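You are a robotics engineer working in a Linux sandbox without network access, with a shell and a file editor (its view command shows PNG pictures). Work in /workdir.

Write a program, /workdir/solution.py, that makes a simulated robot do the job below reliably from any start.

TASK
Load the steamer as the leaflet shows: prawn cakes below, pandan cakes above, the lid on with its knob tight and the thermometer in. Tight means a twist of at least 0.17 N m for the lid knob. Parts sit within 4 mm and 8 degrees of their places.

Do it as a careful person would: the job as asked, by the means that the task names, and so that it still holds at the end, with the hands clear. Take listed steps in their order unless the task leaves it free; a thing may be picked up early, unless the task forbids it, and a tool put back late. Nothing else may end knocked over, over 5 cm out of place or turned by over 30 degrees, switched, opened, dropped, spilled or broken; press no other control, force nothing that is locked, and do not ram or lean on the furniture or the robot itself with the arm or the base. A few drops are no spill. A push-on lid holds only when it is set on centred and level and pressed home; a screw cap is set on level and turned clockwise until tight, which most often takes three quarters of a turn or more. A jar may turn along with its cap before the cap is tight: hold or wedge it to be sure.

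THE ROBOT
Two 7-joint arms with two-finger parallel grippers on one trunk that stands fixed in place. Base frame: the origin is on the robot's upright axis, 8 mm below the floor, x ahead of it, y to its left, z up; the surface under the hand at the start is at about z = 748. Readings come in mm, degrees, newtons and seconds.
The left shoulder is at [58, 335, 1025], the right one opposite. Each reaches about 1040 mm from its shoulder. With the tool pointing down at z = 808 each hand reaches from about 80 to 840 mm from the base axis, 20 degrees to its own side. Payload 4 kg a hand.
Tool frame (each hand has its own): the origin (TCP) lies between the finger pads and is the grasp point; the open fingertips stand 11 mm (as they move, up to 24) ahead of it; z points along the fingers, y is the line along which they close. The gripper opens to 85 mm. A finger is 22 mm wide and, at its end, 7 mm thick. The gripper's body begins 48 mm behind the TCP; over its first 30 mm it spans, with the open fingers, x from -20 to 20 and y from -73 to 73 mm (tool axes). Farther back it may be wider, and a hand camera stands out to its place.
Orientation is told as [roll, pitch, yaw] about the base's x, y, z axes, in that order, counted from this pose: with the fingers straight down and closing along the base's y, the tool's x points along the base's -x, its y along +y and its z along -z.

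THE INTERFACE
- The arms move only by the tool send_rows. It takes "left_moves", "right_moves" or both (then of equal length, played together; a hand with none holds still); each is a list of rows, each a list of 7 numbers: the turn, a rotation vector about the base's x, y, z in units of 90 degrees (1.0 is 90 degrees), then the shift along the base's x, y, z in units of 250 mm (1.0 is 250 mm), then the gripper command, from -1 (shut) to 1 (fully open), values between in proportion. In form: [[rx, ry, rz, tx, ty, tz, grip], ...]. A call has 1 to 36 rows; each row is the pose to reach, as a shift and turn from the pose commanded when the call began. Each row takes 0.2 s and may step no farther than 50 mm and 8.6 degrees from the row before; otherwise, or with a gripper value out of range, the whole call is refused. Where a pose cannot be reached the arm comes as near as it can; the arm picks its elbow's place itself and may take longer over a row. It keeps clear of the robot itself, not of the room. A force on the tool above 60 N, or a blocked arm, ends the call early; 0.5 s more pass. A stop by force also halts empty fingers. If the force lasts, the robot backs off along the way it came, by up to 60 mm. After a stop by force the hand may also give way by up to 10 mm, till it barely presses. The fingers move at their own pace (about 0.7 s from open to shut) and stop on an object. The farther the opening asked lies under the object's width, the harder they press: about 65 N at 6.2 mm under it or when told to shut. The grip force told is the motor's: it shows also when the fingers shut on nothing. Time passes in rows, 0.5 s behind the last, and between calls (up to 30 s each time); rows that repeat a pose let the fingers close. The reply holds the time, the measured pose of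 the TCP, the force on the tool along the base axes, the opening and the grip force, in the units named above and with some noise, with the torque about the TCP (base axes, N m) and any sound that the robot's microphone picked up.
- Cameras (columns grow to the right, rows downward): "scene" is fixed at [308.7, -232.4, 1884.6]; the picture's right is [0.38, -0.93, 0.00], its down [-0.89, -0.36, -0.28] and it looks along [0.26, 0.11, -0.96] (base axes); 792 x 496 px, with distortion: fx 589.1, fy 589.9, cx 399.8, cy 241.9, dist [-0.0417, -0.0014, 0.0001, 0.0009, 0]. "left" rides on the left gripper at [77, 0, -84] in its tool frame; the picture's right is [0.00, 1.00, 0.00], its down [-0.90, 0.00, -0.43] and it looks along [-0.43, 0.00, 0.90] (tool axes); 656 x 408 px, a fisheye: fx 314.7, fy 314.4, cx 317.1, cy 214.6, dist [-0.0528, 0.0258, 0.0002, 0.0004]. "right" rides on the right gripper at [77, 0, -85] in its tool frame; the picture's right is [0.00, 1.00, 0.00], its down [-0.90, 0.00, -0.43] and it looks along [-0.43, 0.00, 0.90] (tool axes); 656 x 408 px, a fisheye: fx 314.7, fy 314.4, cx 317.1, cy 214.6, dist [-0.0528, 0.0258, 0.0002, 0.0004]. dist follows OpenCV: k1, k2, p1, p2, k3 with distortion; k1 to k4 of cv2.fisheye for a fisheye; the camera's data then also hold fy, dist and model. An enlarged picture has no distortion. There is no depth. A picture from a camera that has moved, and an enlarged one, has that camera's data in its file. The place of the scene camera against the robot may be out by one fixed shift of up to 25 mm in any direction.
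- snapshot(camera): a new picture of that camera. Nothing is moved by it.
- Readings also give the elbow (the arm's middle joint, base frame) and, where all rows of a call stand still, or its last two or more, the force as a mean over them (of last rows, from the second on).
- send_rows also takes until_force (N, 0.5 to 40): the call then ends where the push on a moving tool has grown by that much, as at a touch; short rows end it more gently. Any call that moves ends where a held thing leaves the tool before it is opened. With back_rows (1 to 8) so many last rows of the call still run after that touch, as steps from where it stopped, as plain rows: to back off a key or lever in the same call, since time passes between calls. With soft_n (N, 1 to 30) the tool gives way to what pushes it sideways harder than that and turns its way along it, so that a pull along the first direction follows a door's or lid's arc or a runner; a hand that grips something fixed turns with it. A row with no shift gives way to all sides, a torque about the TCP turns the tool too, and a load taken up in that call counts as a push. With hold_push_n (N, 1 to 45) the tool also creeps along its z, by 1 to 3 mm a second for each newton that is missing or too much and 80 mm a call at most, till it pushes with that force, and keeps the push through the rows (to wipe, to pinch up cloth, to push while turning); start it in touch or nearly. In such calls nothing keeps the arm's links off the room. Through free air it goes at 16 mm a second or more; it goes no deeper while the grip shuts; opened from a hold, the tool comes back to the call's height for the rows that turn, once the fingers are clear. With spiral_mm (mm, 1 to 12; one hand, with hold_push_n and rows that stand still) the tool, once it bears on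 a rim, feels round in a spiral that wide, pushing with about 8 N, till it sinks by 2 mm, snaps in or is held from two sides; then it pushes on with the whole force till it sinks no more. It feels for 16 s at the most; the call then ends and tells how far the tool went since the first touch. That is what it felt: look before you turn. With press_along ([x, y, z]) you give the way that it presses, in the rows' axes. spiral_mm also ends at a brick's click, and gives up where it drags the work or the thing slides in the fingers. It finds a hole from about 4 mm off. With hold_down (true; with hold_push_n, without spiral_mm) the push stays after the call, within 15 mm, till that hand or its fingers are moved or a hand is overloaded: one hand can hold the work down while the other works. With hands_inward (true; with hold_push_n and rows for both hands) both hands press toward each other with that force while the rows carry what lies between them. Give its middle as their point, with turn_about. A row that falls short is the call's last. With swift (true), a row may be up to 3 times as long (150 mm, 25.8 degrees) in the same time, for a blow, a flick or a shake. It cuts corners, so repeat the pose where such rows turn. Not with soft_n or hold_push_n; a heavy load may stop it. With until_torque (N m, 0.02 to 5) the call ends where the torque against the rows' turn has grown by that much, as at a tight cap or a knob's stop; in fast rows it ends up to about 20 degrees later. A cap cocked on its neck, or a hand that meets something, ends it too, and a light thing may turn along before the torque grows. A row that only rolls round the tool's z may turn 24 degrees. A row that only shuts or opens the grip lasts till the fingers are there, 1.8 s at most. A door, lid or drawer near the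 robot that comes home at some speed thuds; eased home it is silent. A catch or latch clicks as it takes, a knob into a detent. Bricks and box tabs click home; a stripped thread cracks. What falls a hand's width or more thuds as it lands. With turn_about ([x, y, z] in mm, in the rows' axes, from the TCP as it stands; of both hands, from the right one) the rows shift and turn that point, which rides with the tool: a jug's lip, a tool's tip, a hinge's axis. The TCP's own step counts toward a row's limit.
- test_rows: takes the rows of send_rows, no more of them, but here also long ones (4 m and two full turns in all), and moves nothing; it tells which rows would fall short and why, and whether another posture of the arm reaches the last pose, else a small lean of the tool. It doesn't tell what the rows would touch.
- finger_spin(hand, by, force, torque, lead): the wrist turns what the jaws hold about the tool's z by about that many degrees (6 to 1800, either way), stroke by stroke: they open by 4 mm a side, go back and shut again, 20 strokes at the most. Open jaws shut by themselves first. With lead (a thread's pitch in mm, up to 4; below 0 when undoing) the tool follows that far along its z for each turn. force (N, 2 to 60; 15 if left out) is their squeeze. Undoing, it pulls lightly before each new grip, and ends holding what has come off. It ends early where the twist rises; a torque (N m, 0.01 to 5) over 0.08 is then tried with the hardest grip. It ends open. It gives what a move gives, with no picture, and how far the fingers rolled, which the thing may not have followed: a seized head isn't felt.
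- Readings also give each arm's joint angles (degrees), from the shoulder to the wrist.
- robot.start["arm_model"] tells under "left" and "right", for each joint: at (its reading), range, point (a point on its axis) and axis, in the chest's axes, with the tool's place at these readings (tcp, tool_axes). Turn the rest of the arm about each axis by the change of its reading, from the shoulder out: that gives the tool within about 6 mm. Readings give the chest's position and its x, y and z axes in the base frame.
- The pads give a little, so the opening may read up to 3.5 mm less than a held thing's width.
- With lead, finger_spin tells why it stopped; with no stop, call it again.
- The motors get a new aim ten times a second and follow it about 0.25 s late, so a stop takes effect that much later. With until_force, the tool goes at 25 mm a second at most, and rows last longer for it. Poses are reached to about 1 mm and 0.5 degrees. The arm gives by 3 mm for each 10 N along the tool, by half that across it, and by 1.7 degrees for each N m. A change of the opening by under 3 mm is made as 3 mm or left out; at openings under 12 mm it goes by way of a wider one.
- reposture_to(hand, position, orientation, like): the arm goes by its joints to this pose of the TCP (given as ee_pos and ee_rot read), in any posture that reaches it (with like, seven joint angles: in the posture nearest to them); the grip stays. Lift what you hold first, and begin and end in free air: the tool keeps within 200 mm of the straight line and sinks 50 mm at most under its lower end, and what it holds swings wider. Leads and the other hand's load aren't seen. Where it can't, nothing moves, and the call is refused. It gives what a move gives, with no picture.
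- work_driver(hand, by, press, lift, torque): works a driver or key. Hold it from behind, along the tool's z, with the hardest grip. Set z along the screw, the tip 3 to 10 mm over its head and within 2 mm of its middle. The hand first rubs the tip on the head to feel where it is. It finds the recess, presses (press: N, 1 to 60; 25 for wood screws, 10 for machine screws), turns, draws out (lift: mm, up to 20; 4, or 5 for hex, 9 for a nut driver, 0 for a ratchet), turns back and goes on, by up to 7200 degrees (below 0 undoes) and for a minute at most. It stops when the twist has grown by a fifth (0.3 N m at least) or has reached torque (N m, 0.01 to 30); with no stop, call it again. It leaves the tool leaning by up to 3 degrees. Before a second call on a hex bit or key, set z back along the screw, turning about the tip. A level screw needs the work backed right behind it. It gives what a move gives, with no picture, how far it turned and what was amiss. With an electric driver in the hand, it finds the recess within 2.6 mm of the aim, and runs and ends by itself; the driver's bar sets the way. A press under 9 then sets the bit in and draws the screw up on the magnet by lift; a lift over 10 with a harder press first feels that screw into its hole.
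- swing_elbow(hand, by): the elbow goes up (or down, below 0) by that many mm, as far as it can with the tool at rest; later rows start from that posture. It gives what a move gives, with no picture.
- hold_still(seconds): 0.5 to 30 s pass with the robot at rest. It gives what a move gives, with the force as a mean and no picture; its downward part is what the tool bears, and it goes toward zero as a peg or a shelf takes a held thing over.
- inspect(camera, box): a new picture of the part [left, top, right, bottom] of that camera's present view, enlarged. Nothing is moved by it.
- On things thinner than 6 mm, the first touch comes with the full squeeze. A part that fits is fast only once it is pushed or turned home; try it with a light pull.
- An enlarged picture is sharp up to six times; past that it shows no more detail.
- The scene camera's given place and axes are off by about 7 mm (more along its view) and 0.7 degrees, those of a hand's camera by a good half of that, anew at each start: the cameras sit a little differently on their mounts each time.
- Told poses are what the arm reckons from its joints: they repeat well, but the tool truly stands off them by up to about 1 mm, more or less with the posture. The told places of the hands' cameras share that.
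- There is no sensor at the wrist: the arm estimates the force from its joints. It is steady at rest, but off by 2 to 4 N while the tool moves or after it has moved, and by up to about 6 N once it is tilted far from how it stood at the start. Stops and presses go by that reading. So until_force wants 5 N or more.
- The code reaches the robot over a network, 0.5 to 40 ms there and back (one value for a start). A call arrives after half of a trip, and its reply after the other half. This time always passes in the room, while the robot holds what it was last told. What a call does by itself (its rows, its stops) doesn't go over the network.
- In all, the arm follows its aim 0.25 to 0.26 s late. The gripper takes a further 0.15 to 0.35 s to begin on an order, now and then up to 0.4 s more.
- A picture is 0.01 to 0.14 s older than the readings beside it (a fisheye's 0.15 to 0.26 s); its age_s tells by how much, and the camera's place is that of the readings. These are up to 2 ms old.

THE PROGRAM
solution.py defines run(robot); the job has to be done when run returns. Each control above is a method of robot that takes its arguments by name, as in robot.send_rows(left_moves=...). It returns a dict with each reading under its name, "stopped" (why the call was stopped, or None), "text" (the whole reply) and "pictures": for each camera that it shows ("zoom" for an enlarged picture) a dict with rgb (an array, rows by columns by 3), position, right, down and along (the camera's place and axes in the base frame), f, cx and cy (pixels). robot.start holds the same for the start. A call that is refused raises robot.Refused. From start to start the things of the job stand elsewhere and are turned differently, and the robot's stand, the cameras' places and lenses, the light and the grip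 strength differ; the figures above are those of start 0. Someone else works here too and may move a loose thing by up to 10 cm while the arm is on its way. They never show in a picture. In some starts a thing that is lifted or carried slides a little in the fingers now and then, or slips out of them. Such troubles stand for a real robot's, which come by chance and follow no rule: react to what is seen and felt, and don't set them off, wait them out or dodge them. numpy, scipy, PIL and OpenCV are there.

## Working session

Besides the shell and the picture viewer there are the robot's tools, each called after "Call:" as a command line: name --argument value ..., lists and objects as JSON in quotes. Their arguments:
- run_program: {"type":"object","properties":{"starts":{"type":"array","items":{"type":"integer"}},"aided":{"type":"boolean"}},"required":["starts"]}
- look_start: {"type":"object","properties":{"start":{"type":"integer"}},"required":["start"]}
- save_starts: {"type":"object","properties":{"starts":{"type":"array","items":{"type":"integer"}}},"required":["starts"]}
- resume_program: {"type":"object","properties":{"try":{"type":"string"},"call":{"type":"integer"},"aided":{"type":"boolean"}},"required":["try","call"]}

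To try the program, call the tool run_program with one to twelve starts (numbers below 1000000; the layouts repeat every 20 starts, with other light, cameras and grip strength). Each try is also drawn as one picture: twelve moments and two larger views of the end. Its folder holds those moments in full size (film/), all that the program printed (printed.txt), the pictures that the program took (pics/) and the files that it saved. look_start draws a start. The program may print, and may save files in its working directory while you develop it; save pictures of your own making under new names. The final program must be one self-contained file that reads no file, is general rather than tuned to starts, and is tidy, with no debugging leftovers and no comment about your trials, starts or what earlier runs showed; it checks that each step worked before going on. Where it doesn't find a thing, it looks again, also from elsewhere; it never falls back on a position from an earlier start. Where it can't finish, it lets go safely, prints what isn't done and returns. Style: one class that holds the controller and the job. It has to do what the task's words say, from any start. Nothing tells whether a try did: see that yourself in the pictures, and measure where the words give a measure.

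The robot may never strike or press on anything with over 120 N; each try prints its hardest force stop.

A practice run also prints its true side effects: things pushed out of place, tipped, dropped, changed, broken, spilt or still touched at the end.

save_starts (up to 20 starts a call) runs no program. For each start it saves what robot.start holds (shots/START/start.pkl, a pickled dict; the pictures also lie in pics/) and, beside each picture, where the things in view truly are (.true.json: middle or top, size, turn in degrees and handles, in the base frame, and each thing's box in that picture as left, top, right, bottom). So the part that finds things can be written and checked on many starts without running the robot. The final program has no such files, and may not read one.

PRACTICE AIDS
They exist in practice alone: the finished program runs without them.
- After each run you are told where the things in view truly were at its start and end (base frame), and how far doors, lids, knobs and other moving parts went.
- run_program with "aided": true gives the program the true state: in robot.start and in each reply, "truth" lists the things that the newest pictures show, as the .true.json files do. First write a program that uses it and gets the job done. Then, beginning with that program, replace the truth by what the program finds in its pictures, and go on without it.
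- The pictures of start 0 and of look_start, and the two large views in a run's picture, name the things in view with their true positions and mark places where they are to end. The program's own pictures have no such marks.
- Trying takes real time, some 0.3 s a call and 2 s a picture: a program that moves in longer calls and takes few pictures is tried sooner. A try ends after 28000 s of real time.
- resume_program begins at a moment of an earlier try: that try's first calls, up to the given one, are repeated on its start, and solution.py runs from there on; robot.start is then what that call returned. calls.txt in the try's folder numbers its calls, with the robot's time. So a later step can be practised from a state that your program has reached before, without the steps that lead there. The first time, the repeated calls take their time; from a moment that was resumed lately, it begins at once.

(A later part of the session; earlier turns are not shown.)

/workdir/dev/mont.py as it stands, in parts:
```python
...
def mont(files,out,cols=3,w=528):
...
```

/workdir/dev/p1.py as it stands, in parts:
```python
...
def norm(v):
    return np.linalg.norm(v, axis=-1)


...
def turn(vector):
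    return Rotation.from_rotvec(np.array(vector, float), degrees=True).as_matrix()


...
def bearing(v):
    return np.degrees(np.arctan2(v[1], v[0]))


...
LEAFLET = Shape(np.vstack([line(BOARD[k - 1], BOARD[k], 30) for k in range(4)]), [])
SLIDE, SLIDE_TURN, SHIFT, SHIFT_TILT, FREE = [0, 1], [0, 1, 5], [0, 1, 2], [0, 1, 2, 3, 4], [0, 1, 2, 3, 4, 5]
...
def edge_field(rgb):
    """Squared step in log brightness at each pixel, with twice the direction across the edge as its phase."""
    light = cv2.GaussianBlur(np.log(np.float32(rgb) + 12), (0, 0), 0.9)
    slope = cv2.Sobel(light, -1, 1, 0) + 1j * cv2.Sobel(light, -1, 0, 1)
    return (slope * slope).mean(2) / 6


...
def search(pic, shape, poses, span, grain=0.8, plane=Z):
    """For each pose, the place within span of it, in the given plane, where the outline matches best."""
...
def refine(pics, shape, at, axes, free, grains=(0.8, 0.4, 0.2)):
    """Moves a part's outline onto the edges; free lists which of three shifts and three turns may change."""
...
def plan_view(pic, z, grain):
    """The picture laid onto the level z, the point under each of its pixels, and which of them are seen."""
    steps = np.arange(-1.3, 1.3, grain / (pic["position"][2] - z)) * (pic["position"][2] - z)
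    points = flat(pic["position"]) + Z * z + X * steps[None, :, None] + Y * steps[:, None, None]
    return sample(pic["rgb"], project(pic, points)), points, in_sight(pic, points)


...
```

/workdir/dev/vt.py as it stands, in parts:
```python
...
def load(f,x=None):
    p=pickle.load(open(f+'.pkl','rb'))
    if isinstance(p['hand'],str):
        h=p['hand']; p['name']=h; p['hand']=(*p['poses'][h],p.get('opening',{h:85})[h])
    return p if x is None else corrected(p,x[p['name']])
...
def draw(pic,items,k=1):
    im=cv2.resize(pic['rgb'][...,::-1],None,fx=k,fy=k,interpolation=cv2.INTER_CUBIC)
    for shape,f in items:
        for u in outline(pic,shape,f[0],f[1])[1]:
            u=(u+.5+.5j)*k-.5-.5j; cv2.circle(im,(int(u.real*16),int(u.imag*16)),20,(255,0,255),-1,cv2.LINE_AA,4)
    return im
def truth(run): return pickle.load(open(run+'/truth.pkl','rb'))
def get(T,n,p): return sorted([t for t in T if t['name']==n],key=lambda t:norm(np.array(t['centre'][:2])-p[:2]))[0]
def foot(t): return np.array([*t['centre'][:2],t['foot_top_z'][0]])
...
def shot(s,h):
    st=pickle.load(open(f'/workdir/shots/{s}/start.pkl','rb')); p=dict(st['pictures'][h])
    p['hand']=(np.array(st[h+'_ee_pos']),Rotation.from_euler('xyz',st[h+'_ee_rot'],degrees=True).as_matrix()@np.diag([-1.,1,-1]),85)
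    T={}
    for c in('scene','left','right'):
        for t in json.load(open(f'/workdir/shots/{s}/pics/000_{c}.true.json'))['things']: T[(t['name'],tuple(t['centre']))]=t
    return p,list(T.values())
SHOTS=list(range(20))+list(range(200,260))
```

View /workdir/start0/pics/000_scene.png

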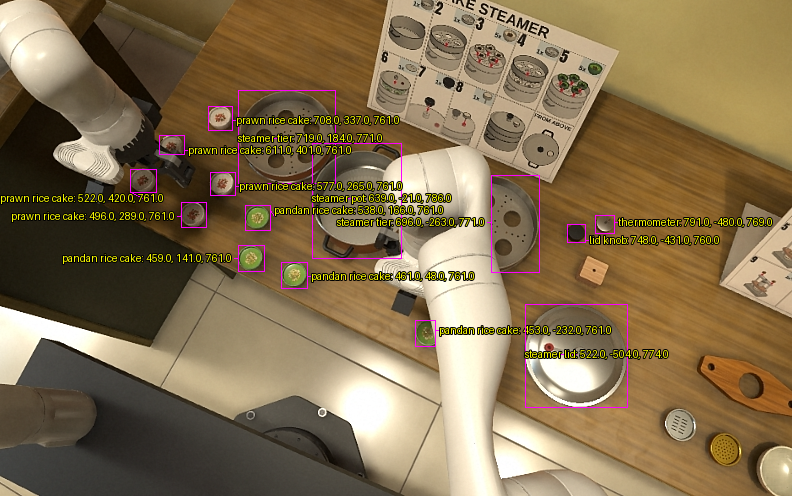

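```bash
cd /workdir && cat dev/e8.py dev/e9.py; ls dev; cat shots/0/pics/000_scene.true.json | head -c 5000; ls runs/014_start100
```

```text
def run(robot):
    import sys; sys.stdout=open('log.txt','w',1); b=C(robot); T={}
    def note():
        for t in b.truth: T[(t['name'],*np.round(np.array(t['centre'][:2])/3))]=t
    def get(n,p): return sorted([t for t in T.values() if t['name']==n],key=lambda t:norm(np.array(t['centre'][:2])-p))
    note(); z0=[t for t in T.values()][0]['foot_top_z'][0]
    def over(h,x,y,H,name):
        P=np.array([x,y,740.]); a=b.natural(h,P); b.aim(h,P,tool(a,25,a+180),H); b.snap(h,name); note()
    def park(h): b.go(h,[420,400*SIDE[h],1050],tool(0))
    park('right')
    for h in SIDE:
        sg=SIDE[h]
        for i,(x,y) in enumerate([(430,380),(650,330),(460,80)] if sg>0 else [(450,-150),(720,-330),(680,-560),(430,-480)]): over(h,x,y,400,'sv_%s%d'%(h,i))
        t=get('steamer tier',[600,sg*300])[0]; c=np.array([*t['centre'][:2],z0+13]); a=b.natural(h,c)
        for i,(dh,lean,side,dist) in enumerate([(0,25,180,330),(75*sg,0,0,210),(0,25,90*sg,220),(-75*sg,42,180,230),(-75*sg,0,0,210)]):
            b.aim(h,c,tool(a+dh,lean,a+dh+side),dist); b.zoom(h,c,95,'cal_%s%d'%(h,i))
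        things=[('steamer pot',0),('prawn rice cake',0),('pandan rice cake',0)] if sg>0 else [('steamer lid',0),('lid knob',0),('thermometer',0)]
        for n,_ in things:
            t=get(n,[550,300])[0]; c=np.array(t['centre']); a=b.natural(h,c); k=n.split()[0 if 'cake' in n else -1][:5]
            big='steamer' in n
            b.go(h,d=Z*60)
            b.aim(h,c,tool(a,25,a+180),330 if big else 280); b.zoom(h,c,140 if big else 60,k+'0')
            if n in('lid knob','thermometer'): b.snap(h,k+'f')
            if norm(c[:2]-[58,335*sg])<640: b.go(h,c+Z*(130 if big else 90),tool(a),hold=1); b.zoom(h,c,110 if big else 50,k+'1')
            elif n=='thermometer': b.aim(h,c,tool(a,52,a+180),230); b.zoom(h,c,50,k+'1')
            if n=='thermometer': b.aim(h,c,tool(a,40,a-135),260); b.zoom(h,c,50,k+'2')
        b.go(h,d=Z*80); park(h)
    pickle.dump(list(T.values()),open('truth.pkl','wb'))

def run(robot):
    import sys; sys.stdout=open('log.txt','w',1); b=C(robot)
    for h in SIDE:
        print(b.r[h+'_joint angles'],b.r[h+'_elbow'])
        try: b.take(robot.swing_elbow(hand=h,by=150),h,'swing'); print(b.r[h+'_elbow'])
        except robot.Refused as e: print('REF',e)
    b.go('right',[450,-400,1050],tool(0))
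    h='left'
    b.go(h,[450,100,1100],tool(-30))
    b.go(h,[450,150,1150],tool(-90,0,0),hold=1); b.snap(h,'a')
    b.go(h,[450,200,1200],tool(-90,45,-90),hold=1); b.snap(h,'b')
    b.go(h,[600,200,1150],tool(-50,45,-50),hold=1); b.snap(h,'c')
    b.go(h,[450,250,1050],tool(-10))
    h='right'
    b.go(h,[500,-400,1100],tool(80,35,80),hold=1); b.snap(h,'d')
    b.go(h,[650,-300,1050],tool(0,80,180),hold=1); b.snap(h,'e')
    b.go(h,[450,-400,1050],tool(0))
    for h in SIDE:
        for by in(40,150,150):
            try: b.take(robot.swing_elbow(hand=h,by=by),h,'swing'); print(b.r[h+'_elbow'])
            except robot.Refused as e: print('REF',e)
        b.go(h,d=Z*20)
base.py
cal0.py
cal0_left.npy
cal0_right.npy
cal1.py
core.py
e1.py
e2.py
e3.py
e4.py
e5.py
e6.py
e7.py
e8.py
e9.py
mont.py
ov.py
p1.py
prof.py
t1.py
t2.py
t3.py
t4.py
t5.py
util.py
vt.py
{"time_s": 0.0, "things": [{"name": "steamer pot", "centre": [639.0, -21.0, 786.0], "size": [193.0, 251.0, 76.0], "yaw": -94.0, "tilt": 0, "foot_top_z": [748.0, 824.0], "box": [312, 143, 401, 258]}, {"name": "steamer tier", "centre": [719.0, 184.0, 771.0], "size": [193.0, 193.0, 46.0], "yaw": -94.0, "tilt": 0, "foot_top_z": [748.0, 794.0], "box": [238, 90, 335, 183]}, {"name": "prawn rice cake", "centre": [496.0, 289.0, 761.0], "size": [48.0, 48.0, 26.0], "yaw": -134.0, "tilt": 0, "foot_top_z": [748.0, 774.0], "box": [181, 202, 206, 227]}, {"name": "prawn rice cake", "centre": [708.0, 337.0, 761.0], "size": [48.0, 48.0, 26.0], "yaw": -176.0, "tilt": 0, "foot_top_z": [748.0, 774.0], "box": [208, 106, 232, 130]}, {"name": "prawn rice cake", "centre": [522.0, 420.0, 761.0], "size": [48.0, 48.0, 26.0], "yaw": -156.0, "tilt": 0, "foot_top_z": [748.0, 774.0], "box": [130, 169, 156, 192]}, {"name": "prawn rice cake", "centre":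 [577.0, 265.0, 761.0], "size": [48.0, 48.0, 26.0], "yaw": -107.0, "tilt": 0, "foot_top_z": [748.0, 774.0], "box": [210, 172, 235, 195]}, {"name": "prawn rice cake", "centre": [611.0, 401.0, 761.0], "size": [48.0, 48.0, 26.0], "yaw": 155.0, "tilt": 0, "foot_top_z": [748.0, 774.0], "box": [159, 135, 184, 154]}, {"name": "steamer tier", "centre": [696.0, -263.0, 771.0], "size": [193.0, 193.0, 46.0], "yaw": -105.0, "tilt": 0, "foot_top_z": [748.0, 794.0], "box": [491, 175, 539, 272]}, {"name": "pandan rice cake", "centre": [461.0, 48.0, 761.0], "size": [48.0, 48.0, 26.0], "yaw": 47.0, "tilt": 0, "foot_top_z": [748.0, 774.0], "box": [281, 262, 307, 288]}, {"name": "pandan rice cake", "centre": [538.0, 166.0, 761.0], "size": [48.0, 48.0, 26.0], "yaw": -63.0, "tilt": 0, "foot_top_z": [748.0, 774.0], "box": [245, 205, 270, 230]}, {"name": "pandan rice cake", "centre": [459.0, 141.0, 761.0], "size": [48.0, 48.0, 26.0], "yaw": 2.0, "tilt": 0, "foot_top_z": [748.0, 774.0], "box": [238, 245, 264, 271]}, {"name": "pandan rice cake", "centre": [453.0, -232.0, 761.0], "size": [48.0, 48.0, 26.0], "yaw": -107.0, "tilt": 0, "foot_top_z": [748.0, 774.0], "box": [415, 320, 435, 346]}, {"name": "pandan rice cake", "centre": [536.0, -274.0, 761.0], "size": [48.0, 48.0, 26.0], "yaw": 101.0, "tilt": 0, "foot_top_z": [748.0, 774.0]}, {"name": "steamer lid", "centre": [522.0, -504.0, 774.0], "size": [192.0, 192.0, 52.0], "yaw": 101.0, "tilt": 0, "foot_top_z": [748.0, 800.0], "box": [525, 304, 627, 407]}, {"name": "thermometer", "centre": [791.0, -480.0, 769.0], "size": [34.0, 34.0, 42.0], "yaw": -79.0, "tilt": 180, "foot_top_z": [748.0, 790.0], "box": [595, 215, 614, 233]}, {"name": "lid knob", "centre": [748.0, -431.0, 760.0], "size": [35.0, 35.0, 24.0], "yaw": 15.0, "tilt": 0, "foot_top_z": [748.0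, 772.0], "box": [567, 224, 585, 242]}]}cal.pkl
cal_left0.pkl
cal_left0.png
cal_left1.pkl
cal_left1.png
cal_left2.pkl
cal_left2.png
cal_left3.pkl
cal_left3.png
cal_left4.pkl
cal_left4.png
cal_right0.pkl
cal_right0.png
cal_right1.pkl
cal_right1.png
cal_right2.pkl
cal_right2.png
cal_right3.pkl
cal_right3.png
cal_right4.pkl
cal_right4.png
calls.txt
film
film.png
joints.txt
knob0.pkl
knob0.png
knobf.pkl
knobf.png
lid0.pkl
lid0.png
lid1.pkl
lid1.png
panda0.pkl
panda0.png
panda1.pkl
panda1.png
pics
pot0.pkl
pot0.png
prawn0.pkl
prawn0.png
prawn1.pkl
prawn1.png
printed.txt
solution.py
sv_left0.pkl
sv_left0.png
sv_left1.pkl
sv_left1.png
sv_left2.pkl
sv_left2.png
sv_right0.pkl
sv_right0.png
sv_right1.pkl
sv_right1.png
sv_right2.pkl
sv_right2.png
sv_right3.pkl
sv_right3.png
therm0.pkl
therm0.png
therm1.pkl
therm1.png
therm2.pkl
therm2.png
thermf.pkl
thermf.png
truth.pkl
```

```bash
cd /workdir && for f in dev/e3.py dev/e4.py dev/e5.py dev/e6.py; do echo "## $f"; cat $f; done; cat dev/mont.py
```

```text
## dev/e3.py
def run(robot):
    b=B(robot); T0=list(b.truth)
    pot=b.T('pot')[0]; z0=pot['foot_top_z'][0]; pc=np.array([*pot['centre'][:2],z0]); py=pot['yaw']
    park={'left':([450,380,z0+330],180),'right':([450,-380,z0+330],-180)}
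    for h in park: b.go(h,np.array(park[h][0]),park[h][1])
    def near(n,p):
        t=b.T(n,p)[0]; print('   TRUE',t['name'],t['centre'],t['yaw'],t['tilt'],t['foot_top_z']); return t
    for lvl,(h,sg,kind) in enumerate((('left',1,'prawn'),('right',-1,'pandan'))):
        t=b.T('tier',[600,sg*300])[0]; c=np.array([*t['centre'][:2],z0]); foot=68+38*lvl
        g=c+[0,sg*94,48]
        b.go(h,g+Z*60,180,w=25); b.move(h,g); b.fine(h,g); b.move(h,w=0); b.move(h,d=Z*(foot+30),step=20); t=near('tier',c+Z*(foot+50))
        dy=(py-t['yaw']+36)%72-36; off=rotv(Z*dy)@(b.pose(h)[0]-t['centre'])
        b.go(h,pc+Z*(foot+23+30)+off,180+dy); b.fine(h,pc+Z*(foot+23+14)+off); b.snap(h,'ht%d'%lvl)
        b.move(h,d=-Z*20,step=2,until_force=8); b.move(h,w=20); b.move(h,d=Z*70); t=near('tier',pc+Z*(foot+23))
        tc=np.array([*t['centre'][:2],t['foot_top_z'][0]])
        cups=sorted([x for x in T0 if kind in x['name']],key=lambda x:-sg*x['centre'][1])
        for i,cup in enumerate(cups):
            h2='left' if cup['centre'][1]>pc[1] else 'right'
            if h2!=h: b.go(h,np.array(park[h][0]),park[h][1]); h=h2
            a=t['yaw']+54+72*i; hole=tc+53*u2(a); yaw=(a-90)%180+90
            c=np.array([*cup['centre'][:2],z0]); g=c+Z*(26+20-11)
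            b.go(h,c+Z*(foot+110),yaw,w=70); b.move(h,g+Z*40); b.move(h,g,step=15); b.move(h,w=45); b.move(h,c+Z*(foot+110)); tt=near(kind,c+Z*(foot+80))
            off=b.pose(h)[0]-tt['centre']
            b.move(h,hole+Z*110); b.move(h,hole+Z*(13+13+8)+off,step=15,hold=1)
            if i in(0,4): b.snap(h,'hc%d%d'%(lvl,i))
            b.move(h,d=-Z*18,step=2,until_force=6); near(kind,hole+Z*25); b.move(h,w=54); b.move(h,hole+Z*110); near(kind,hole+Z*25); print('   hole',hole)
        b.snap(h,'loaded%d'%lvl)
        b.go(h,np.array(park[h][0]),park[h][1])
    h='right'; t=[x for x in T0 if 'steamer lid' in x['name']][0]; c=np.array([*t['centre'][:2],z0]); dy=(py-t['yaw']+180)%360-180
    g=c+Z*(25+23); b.go(h,c+Z*200,-180-dy/2,w=45); b.move(h,g+Z*30); b.move(h,g,step=10); b.fine(h,g); b.move(h,w=0); b.move(h,d=Z*180); t=near('steamer lid',c); b.snap(h,'hl')
    b.go(h,pc+Z*(48+180),-180+dy/2); b.fine(h,pc+Z*(48+144+14)); b.snap(h,'hl2'); b.move(h,d=-Z*20,step=2,until_force=8); b.move(h,w=45); b.move(h,d=Z*70); t=near('steamer lid',c)
    lc=np.array([*t['centre'][:2],t['foot_top_z'][0]])
    t=[x for x in T0 if 'knob' in x['name']][0]; c=np.array([*t['centre'][:2],z0]); g=c+Z*(9+22)
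    b.go(h,c+Z*250,-180,w=60); b.move(h,g+Z*30); b.move(h,g,step=10); b.fine(h,g); b.move(h,w=28); b.move(h,c+Z*260); t=near('knob',c); b.snap(h,'hk')
    off=b.pose(h)[0]-t['centre']; b.move(h,lc+Z*(52+12+20)+off); b.fine(h,lc+Z*(52+12+4)+off); b.snap(h,'hk2'); near('knob',c)
## dev/e4.py
def run(robot):
    b=B(robot); h='right'; b.g[h]=-1
    r=robot.test_rows(right_moves=[[0,0,0,0,0,0.2,1],[0,0,1.9,0,0,0.2,1],[0,0,2.9,0,0,0.2,1]]); print({k:v for k,v in r.items() if k!='truth'})
    r=robot.test_rows(right_moves=[[0,0,0,0,0,0.2,1]]); print({k:v for k,v in r.items() if k!='truth'})
    r=robot.test_rows(right_moves=[[0,0,0,2,0,0.2,1]]); print({k:v for k,v in r.items() if k!='truth'})
    def sh(): print('    ',[(t['name'][-4:],t['centre'],t['yaw']) for t in b.truth if 'cake' not in t['name'] and 'pot' not in t['name'] and abs(t['centre'][1]+29)<20])
    def rel(a=0,dz=0,n=1,hold=0,w=None,tag='',**kw):
        if w is not None: b.g[h]=w/42.5-1
        rows=[[0,0,-(i+1)*a/n/90,0,0,dz*(i+1)/n/250,b.g[h]] for i in range(n)]
        return b.take(robot.send_rows(right_moves=rows+rows[-1:]*hold,**kw),h,tag)
    rel(dz=-16,n=16,until_force=6); sh()
    rel(dz=-2,hold=3); rel(72,-.2,8,tag='turn'); sh(); rel(dz=2,hold=2)
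    for k in range(9):
        rel(w=48); rel(-180,0,18,tag='back'); rel(w=0); rel(dz=-6,n=2,hold=2,tag='push')
        if k<6: rel(180,-.5,15,tag='turn'); sh()
        else:
            r=rel(180,-.5,36,until_torque=0.35,tag='turn'); sh()
            if r['stopped']: break
        rel(dz=6,n=2,hold=2,tag='unload')
    for j in range(14):
        if j==7: rel(dz=-6,n=2)
        rel(3,0,3,tag='turn'); sh()
## dev/e5.py
def run(robot):
    b=B(robot); h='right'; b.g[h]=-1
    def sh():
        k=b.T('knob')[0]; l=b.T('steamer lid')[0]; print('     rel',(k['yaw']-l['yaw']+180)%360-180,l['centre'],l['yaw'],k['centre'],b.r['left_contact_force'])
    def rel(a=0,dz=0,n=1,hold=0,w=None,tag='',h='right',**kw):
        if w is not None: b.g[h]=w/42.5-1
        rows=[[0,0,-(i+1)*a/n/90,0,0,dz*(i+1)/n/250,b.g[h]] for i in range(n)]
        return b.take(robot.send_rows(**{h+'_moves':rows+rows[-1:]*hold},**kw),h,tag)
    rel(dz=6,n=2); rel(w=48); rel(-225,0,23)
    P=np.array([565,-29+65,842+20.5]); R=down(270,-50); tip=R@[10,0,23]
    b.go('left',P-tip+[0,120,60],270,-50); b.move('left',P-tip+[0,0,12],w=14); print(b.r['left_joint angles'])
    rel(dz=-20,n=10,h='left',until_force=6); rel(dz=-10,n=3,h='left'); sh(); b.snap('scene','s'); b.snap('left','l')
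    rel(w=0)
    for j in range(30):
        rel(5,0,2,tag='turn'); sh()
## dev/e6.py
def run(robot):
    b=B(robot); h='right'; b.g[h]=-1; z0=736.3
    def sh(): b.show('therm')
    def rel(d=(0,0,0),n=1,hold=0,w=None,tag='',h='right',**kw):
        if w is not None: b.g[h]=w/42.5-1
        rows=[[0,0,0,*(np.array(d)*(i+1)/n/250),b.g[h]] for i in range(n)]
        return b.take(robot.send_rows(**{h+'_moves':rows+rows[-1:]*hold},**kw),h,tag)
    rel(Z*6,2); rel(w=48); rel(Z*80,3)
    c=np.array([496,-205,z0]); b.go(h,c+Z*250,-90,45,w=24)
    R=down(-90,45); p=c+Z*27-R@[0,0,19]
    b.move(h,p+Z*50,R); b.move(h,p,R,step=10); rel(w=0); sh(); rel(Z*50,3); sh(); b.snap(h,'a')
    s=np.array([600,-300,z0]); R=down(-90,-45); p=s+[0,21,17]-R@[0,0,19]
    b.move(h,p+Z*60,R); b.move(h,p+Z*6,R,step=15); sh(); rel(-Z*10,10,until_force=5); sh(); b.snap('scene','b'); rel(w=20); sh(); rel(Z*90,4); sh()
    R=down(-90,56); p=s+Z*17-R@[-2,0,14]
    b.move(h,p+Z*70,R,w=55); sh(); b.zoom(h,s+Z*17,50,'c'); b.move(h,p,R,step=15); rel(w=28); sh(); rel(Z*200,6); sh(); P,R=b.pose(h); b.zoom(h,P+R@[5,0,20],40,'d')
    l=b.T('steamer lid')[0]; g=np.array([*l['centre'][:2],842.3+32])+56*u2(l['yaw'])
    R=down(-270,-34); p=g+Z*36-R@[-2,0,14]; b.go(h,p+Z*50,-270,-34); sh(); b.move(h,p+Z*4,R,hold=2); sh(); print(g);  P,R=b.pose(h); b.zoom(h,P+R@[10,0,30],45,'e')
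    for i in range(6):
        rel(-Z*6,3,until_force=15); sh()
    P,R=b.pose(h); b.zoom(h,P+R@[10,0,30],45,'f')
    rel(w=48); sh(); rel(Z*60,3); b.go(h,g+Z*60,-180,0,w=14); b.zoom(h,g+Z*10,40,'g'); rel(-Z*30,15,until_force=6); sh()
    for i in range(3):
        rel(-Z*5,2); sh()
    rel(Z*80,3,w=85); sh(); b.zoom(h,g+Z*10,50,'h'); b.show('lid')
import sys,cv2,numpy as np,os
def mont(files,out,cols=3,w=528):
    ims=[]
    for f in files:
        im=cv2.imread(f) if isinstance(f,str) else f
        im=cv2.resize(im,(w,int(im.shape[0]*w/im.shape[1])),interpolation=cv2.INTER_AREA)
        if isinstance(f,str): cv2.putText(im,os.path.basename(f)[:-4],(3,14),0,0.5,(0,255,255),1)
        ims.append(im)
    h=max(i.shape[0] for i in ims); rows=(len(ims)+cols-1)//cols
    M=np.zeros((rows*h,cols*w,3),np.uint8)
    for i,im in enumerate(ims): M[i//cols*h:i//cols*h+im.shape[0],i%cols*w:i%cols*w+w]=im
    cv2.imwrite(out,M)
if __name__=='__main__': mont(sys.argv[3:],'/workdir/pics/a.png',int(sys.argv[1]),int(sys.argv[2]))
```

```bash
cd /workdir && python3 dev/mont.py 3 640 runs/014_start10{0,1,3}/sv_right1.png runs/014_start10{0,1,3}/sv_right2.png runs/014_start10{0,1,3}/sv_left1.png && cat > dev/t6.py <<'E'
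from vt import *
for s in range(20):
    p,T=shot(s,'left'); J=json.load(open(f'/workdir/shots/{s}/pics/000_scene.true.json'))['things']
    g=lambda n:[np.array(t['centre'][:2]) for t in T if t['name']==n]
    pot=g('steamer pot')
    print(s,'tiers',[t['centre'][:2] for t in J if 'tier' in t['name']],'pot',pot,[int(norm(pot[0]-[58,y])) for y in(335,-335)] if pot else '',[t['yaw'] for t in T if t['name']=='steamer pot'],'prawn y',sorted(int(c[1]) for c in g('prawn rice cake')),'pandan',sorted(int(c[1]) for c in g('pandan rice cake')))
print({t['name'] for s in SHOTS for t in shot(s,'left')[1]})
E
python3 dev/t6.py; cat runs/014_start100/printed.txt | tail -30 | cut -c1-1500
```

```text
0 tiers [[719.0, 184.0], [696.0, -263.0]] pot [array([639., -21.])] [681, 660] [-94.0] prawn y [265, 289, 337, 401, 420] pandan [-274, -232, 48, 141, 166]
1 tiers [[674.0, 254.0], [625.0, -300.0]] pot [array([549., -92.])] [650, 547] [-89.0] prawn y [47, 137, 262, 282, 353] pandan [-315, -288, 52, 129, 402]
2 tiers [[611.0, 151.0], [644.0, -328.0]] pot [array([514., -71.])] [610, 526] [-88.0] prawn y [124, 230, 314, 360, 367] pandan [-267, -233, 74, 222, 391]
3 tiers [[538.0, 226.0], [538.0, -240.0]] pot [array([469.,  -3.])] [532, 528] [-87.0] prawn y [198, 374, 377, 403, 477] pandan [-251, -176, 151, 279, 383]
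4 tiers [[619.0, 203.0], [626.0, -254.0]] pot [array([565., -29.])] [624, 592] [-85.0] prawn y [277, 304, 348, 376, 384] pandan [-233, -138, 11, 143, 223]
5 tiers [[714.0, 267.0], [697.0, -199.0]] pot [array([575.,  46.])] [592, 642] [-88.0] prawn y [326, 414, 427, 471, 522] pandan [-121, -107, 209, 314, 512]
6 tiers [[621.0, 226.0], [561.0, -233.0]] pot [array([515.,   9.])] [561, 572] [-90.0] prawn y [305, 329, 380, 408, 446] pandan [-259, 55, 170, 198, 466]
7 tiers [[703.0, 250.0], [666.0, -235.0]] pot [array([551.,  -3.])] [597, 594] [-94.0] prawn y [358, 364, 409, 436, 465] pandan [-251, -148, 147, 251, 274]
8 tiers [[650.0, 151.0], [605.0, -335.0]] pot [array([ 526., -107.])] [643, 520] [-92.0] prawn y [50, 217, 219, 288, 364] pandan [-279, -148, 58, 128, 360]
9 tiers [[644.0, 190.0], [692.0, -309.0]] pot [array([606., -67.])] [679, 610] [-85.0] prawn y [246, 321, 350, 391, 433] pandan [-305, -276, 93, 170, 353]
10 tiers [[581.0, 265.0], [592.0, -206.0]] pot [array([433.,   2.])] [501, 504] [96.0] prawn y [149, 296, 313, 381, 447] pandan [-258, -152, 215, 223, 461]
11 tiers [[597.0, 260.0], [591.0, -220.0]] pot [array([498.,   5.])] [550, 556] [-92.0] prawn y [196, 255, 423, 452, 471] pandan [-282, -154, 166, 360, 456]
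12 tiers [[703.0, 163.0], [689.0, -273.0]] pot [array([584., -51.])] [652, 597] [-93.0] prawn y [101, 312, 331, 400, 418] pandan [-282, -198, -32, 188, 276]
13 tiers [[573.0, 263.0], [616.0, -196.0]] pot [array([540.,  28.])] [571, 603] [-94.0] prawn y [415, 420, 463, 498, 505] pandan [-212, -135, 183, 263, 361]
14 tiers [[619.0, 325.0], [645.0, -107.0]] pot [array([575., 102.])] [567, 676] [-84.0] prawn y [384, 404, 483, 524, 564] pandan [-175, -81, 175, 257, 332]
15 tiers [[665.0, 233.0], [673.0, -256.0]] pot [array([573., -40.])] [637, 593] [-85.0] prawn y [111, 307, 384, 388, 419] pandan [-230, -192, 123, 208, 287]
16 tiers [[658.0, 269.0], [696.0, -186.0]] pot [array([596.,  47.])] [610, 659] [-82.0] prawn y [224, 360, 418, 441, 479] pandan [-217, -115, 115, 226, 447]
17 tiers [[581.0, 193.0], [659.0, -269.0]] pot [array([563., -46.])] [632, 581] [-86.0] prawn y [339, 374, 418, 431, 439] pandan [-305, -199, 99, 197, 280]
18 tiers [[541.0, 96.0], [532.0, -363.0]] pot [array([ 456., -116.])] [601, 454] [-96.0] prawn y [-94, 79, 253, 279, 339] pandan [-271, -174, 143, 164, 199]
19 tiers [[668.0, 105.0], [634.0, -334.0]] pot [array([ 528., -111.])] [647, 520] [-90.0] prawn y [178, 247, 300, 323, 335] pandan [-342, -278, 41, 153, 377]
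{'thermometer', 'lid knob', 'steamer tier', 'steamer lid', 'steamer pot', 'pandan rice cake', 'prawn rice cake'}
......................................................................
......................................................................
......................................................................
......................................................................
......................................................................
......................................................................
......................................................................
......................................................................
......................................................................
......................................................................
......................................................................
......................................................................
......................................................................
......................................................................
......................................................................
......................................................................
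......................................................................
......................................................................
......................................................................
......................................................................
......................................................................
......................................................................
......................................................................
......................................................................
......................................................................
......................................................................
......................................................................
......................................................................
......................................................................
......................................................................
```

View /workdir/pics/a.png

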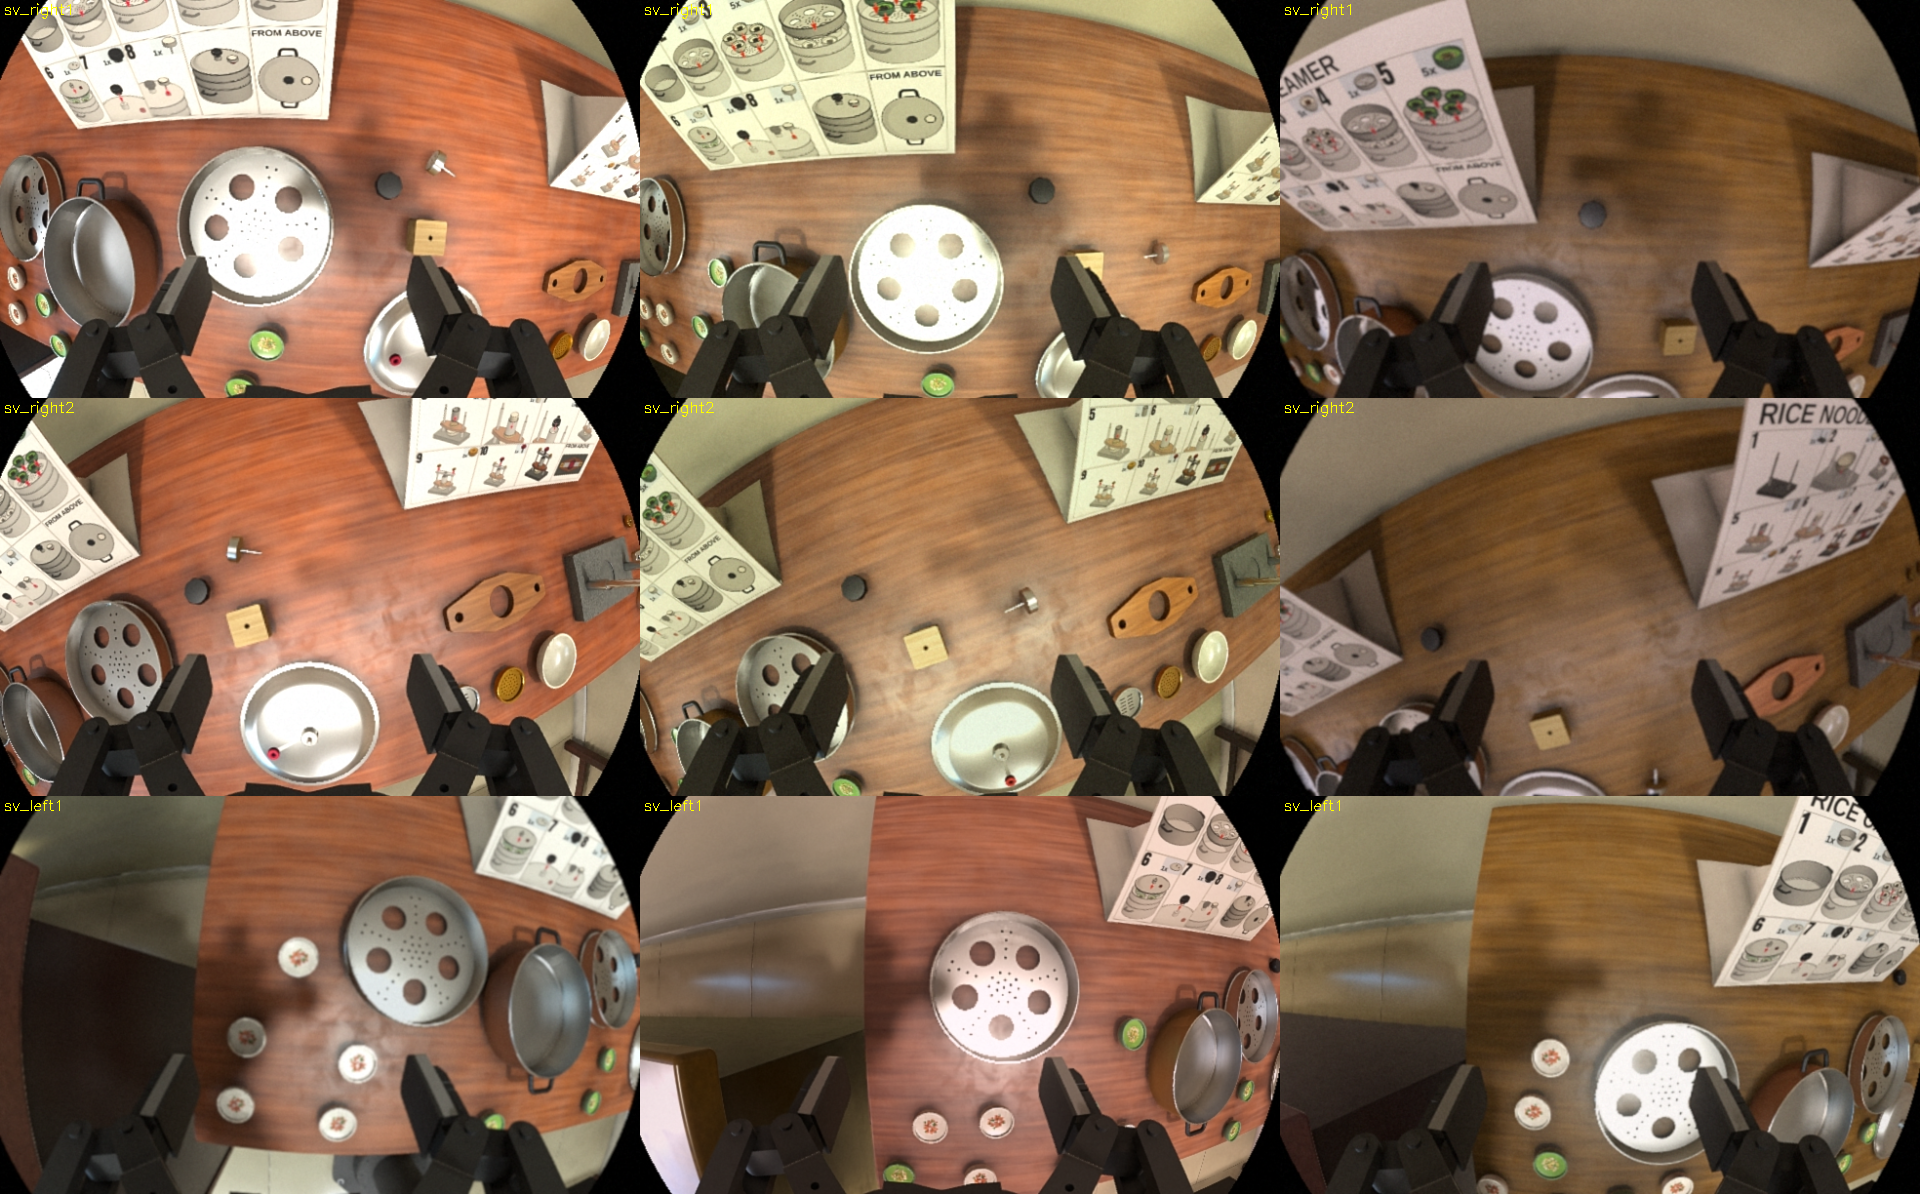

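```bash
cd /workdir && cat > dev/t7.py <<'E'
from vt import *
ims=[]
for run in sorted(glob.glob('runs/014*')):
    T=truth(run); cal=pickle.load(open(run+'/cal.pkl','rb')); pot=foot(get(T,'steamer pot',[0,0]))
    print(run,pot,[(t['name'],t['centre'],t['size'],t['yaw']) for t in T if 'leaf' in t['name']][:2], {t['name'] for t in T} if run.endswith('100') else '')
    for n in('sv_right0','sv_right1','sv_left1'):
        p=load(run+'/'+n,cal); t0=time.time()
        S=search(p,LEAFLET,[(pot+X*195+Y*y,turn(Z*a)) for a in range(-6,7,2) for y in(-60,0,60)],50,grain=2)
        f=max((refine([p],LEAFLET,f.at,f.axes,SLIDE_TURN,(3,1.5)) for f in S[:3]),key=lambda f:f.score)
        print('  ',n,f.at-pot,'%.1f %.2f %.2fs'%(bearing(f.axes[:,0]),f.score,time.time()-t0))
        if n=='sv_right1': ims.append(draw(p,[(LEAFLET,f)]))
mont(ims,'pics/a.png',3,560)
import collections
print(collections.Counter(int(t['tilt']/10) for s in SHOTS for t in shot(s,'left')[1] if t['name']=='thermometer'))
E
python3 dev/t7.py
```

```text
runs/014_start100 [639. -21. 748.] [] {'pandan rice cake', 'lid knob', 'steamer pot', 'prawn rice cake', 'steamer tier', 'thermometer', 'steamer lid'}
   sv_right0 [ 195.85 -120.03    0.  ] -2.7 0.32 0.05s
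   sv_right1 [211.78 -35.59   0.  ] -2.6 0.55 0.05s
   sv_left1 [210.09 -81.15   0.  ] -2.2 0.41 0.04s
runs/014_start101 [549. -92. 735.] [] 
   sv_right0 [234.59 -31.88   0.  ] 0.9 0.48 0.05s
   sv_right1 [235.41  45.75  -0.  ] 1.2 0.40 0.06s
   sv_left1 [234.78 -27.66  -0.  ] 1.6 0.73 0.05s
runs/014_start102 [514. -71. 732.] [] 
   sv_right0 [252.59  49.76   0.  ] 5.6 0.33 0.05s
   sv_right1 [241.94  52.93   0.  ] 5.7 0.26 0.06s
   sv_left1 [235.96  59.33   0.  ] 7.1 0.45 0.05s
runs/014_start103 [469.  -3. 737.] [] 
   sv_right0 [224.15 -48.31   0.  ] 3.1 0.73 0.05s
   sv_right1 [221.36 -50.71   0.  ] 3.2 0.76 0.06s
   sv_left1 [223.61 -48.11   0.  ] 3.2 0.76 0.05s
runs/014_start104 [565. -29. 736.] [] 
   sv_right0 [194.16  64.01   0.  ] -3.7 0.30 0.04s
   sv_right1 [193.17  64.94   0.  ] -3.6 0.82 0.06s
   sv_left1 [196.65  66.78   0.  ] -3.4 0.81 0.05s
runs/014_start105 [575.  46. 737.] [] 
   sv_right0 [220.1  -93.44   0.  ] 0.7 0.11 0.04s
   sv_right1 [237.72  19.26   0.  ] -3.8 0.40 0.05s
   sv_left1 [240.96  50.67   0.  ] 6.0 0.43 0.05s
Counter({9: 36, 6: 25, 18: 19})
```

View /workdir/pics/a.png

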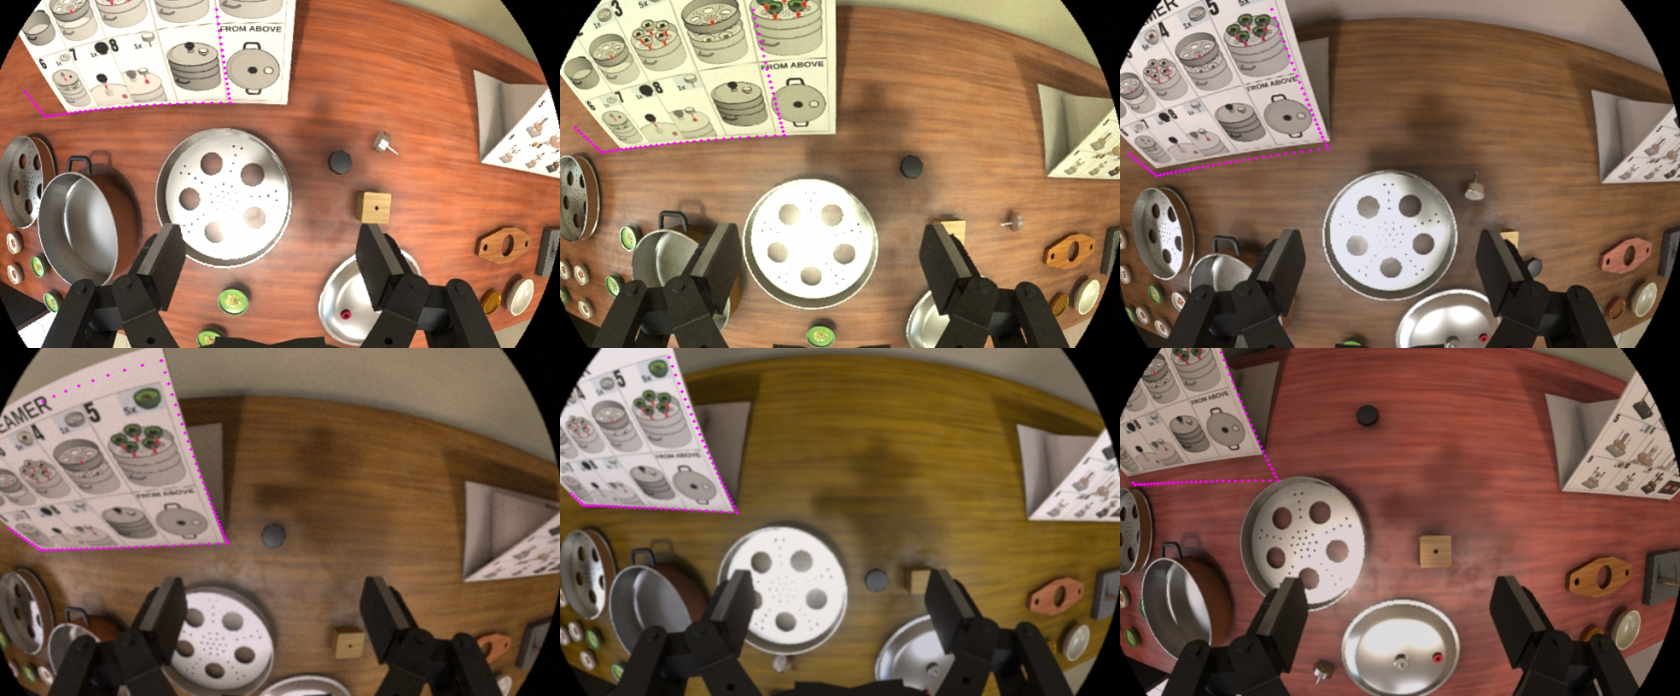

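```bash
cd /workdir && cat > dev/t7.py <<'E'
from vt import *
def leaflet(pics, near):
    poses=[(near+[x,y,0],turn(Z*a)) for x,y,a in product((-45,45),(-140,-70,0,70,140),range(-8,9,2))]
    fits=[refine(pics,LEAFLET,f.at,f.axes,SLIDE_TURN,(3,1.5)) for pic in pics for f in search(pic,LEAFLET,poses,50,2)[:5]]
    return max(fits,key=lambda f:f.score)
def marks(pic,z):
    view,points,seen=plan_view(pic,z,1.5)
    seen=cv2.erode(np.uint8(seen),np.ones((7,7)))>0
    return view,points,abs(edge_field(view))*seen
ims=[]; im2=[]
for run in sorted(glob.glob('runs/014*')):
    T=truth(run); cal=pickle.load(open(run+'/cal.pkl','rb')); pot=foot(get(T,'steamer pot',[0,0]))
    P=[load(run+'/'+n,cal) for n in('sv_right0','sv_right1','sv_left1','sv_right2','sv_right3')]; t0=time.time()
    f=leaflet(P[:3],pot+X*240); g=leaflet([P[1],P[3]],pot+[260,-880,0])
    print(f.at-pot,'%.1f %.2f %.2fs'%(bearing(f.axes[:,0]),f.score,time.time()-t0),g.at-pot,g.score)
    ims.append(draw(P[1],[(LEAFLET,f),(LEAFLET,g)]))
    for p in(P[1],P[4]):
        v,pts,e=marks(p,pot[2]+15); v=v[...,::-1].copy(); v[e>.03]=(0,255,255); v[e>.08]=(0,0,255); v[e>.2]=(255,0,0); im2.append(v[80:-80,100:-100])
mont(ims,'pics/a.png',3,500); mont(im2,'pics/b.png',4,420)
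E
python3 dev/t7.py
```

```text
[ 207.86 -123.17    0.  ] -2.8 0.61 0.57s [ 187.46 -963.52    0.  ] 0.184746760624679
[235.78 -33.7   -0.  ] 1.3 0.69 0.57s [ 182.23 -867.17    0.  ] 0.6043623405704381
[254.66  47.76   0.  ] 5.1 0.63 0.63s [ 220.02 -874.15    0.  ] 0.6377955029896667
[223.07 -50.26   0.  ] 3.2 0.74 0.63s [ 212.1  -925.53    0.  ] 0.43102681899297013
[194.41  66.61   0.  ] -3.8 0.65 0.59s [ 180.29 -878.3    -0.  ] 0.6955436672487201
[272.48  47.45  -0.  ] -0.5 0.50 0.56s [ 220.25 -880.68    0.  ] 0.7231108316733834
```

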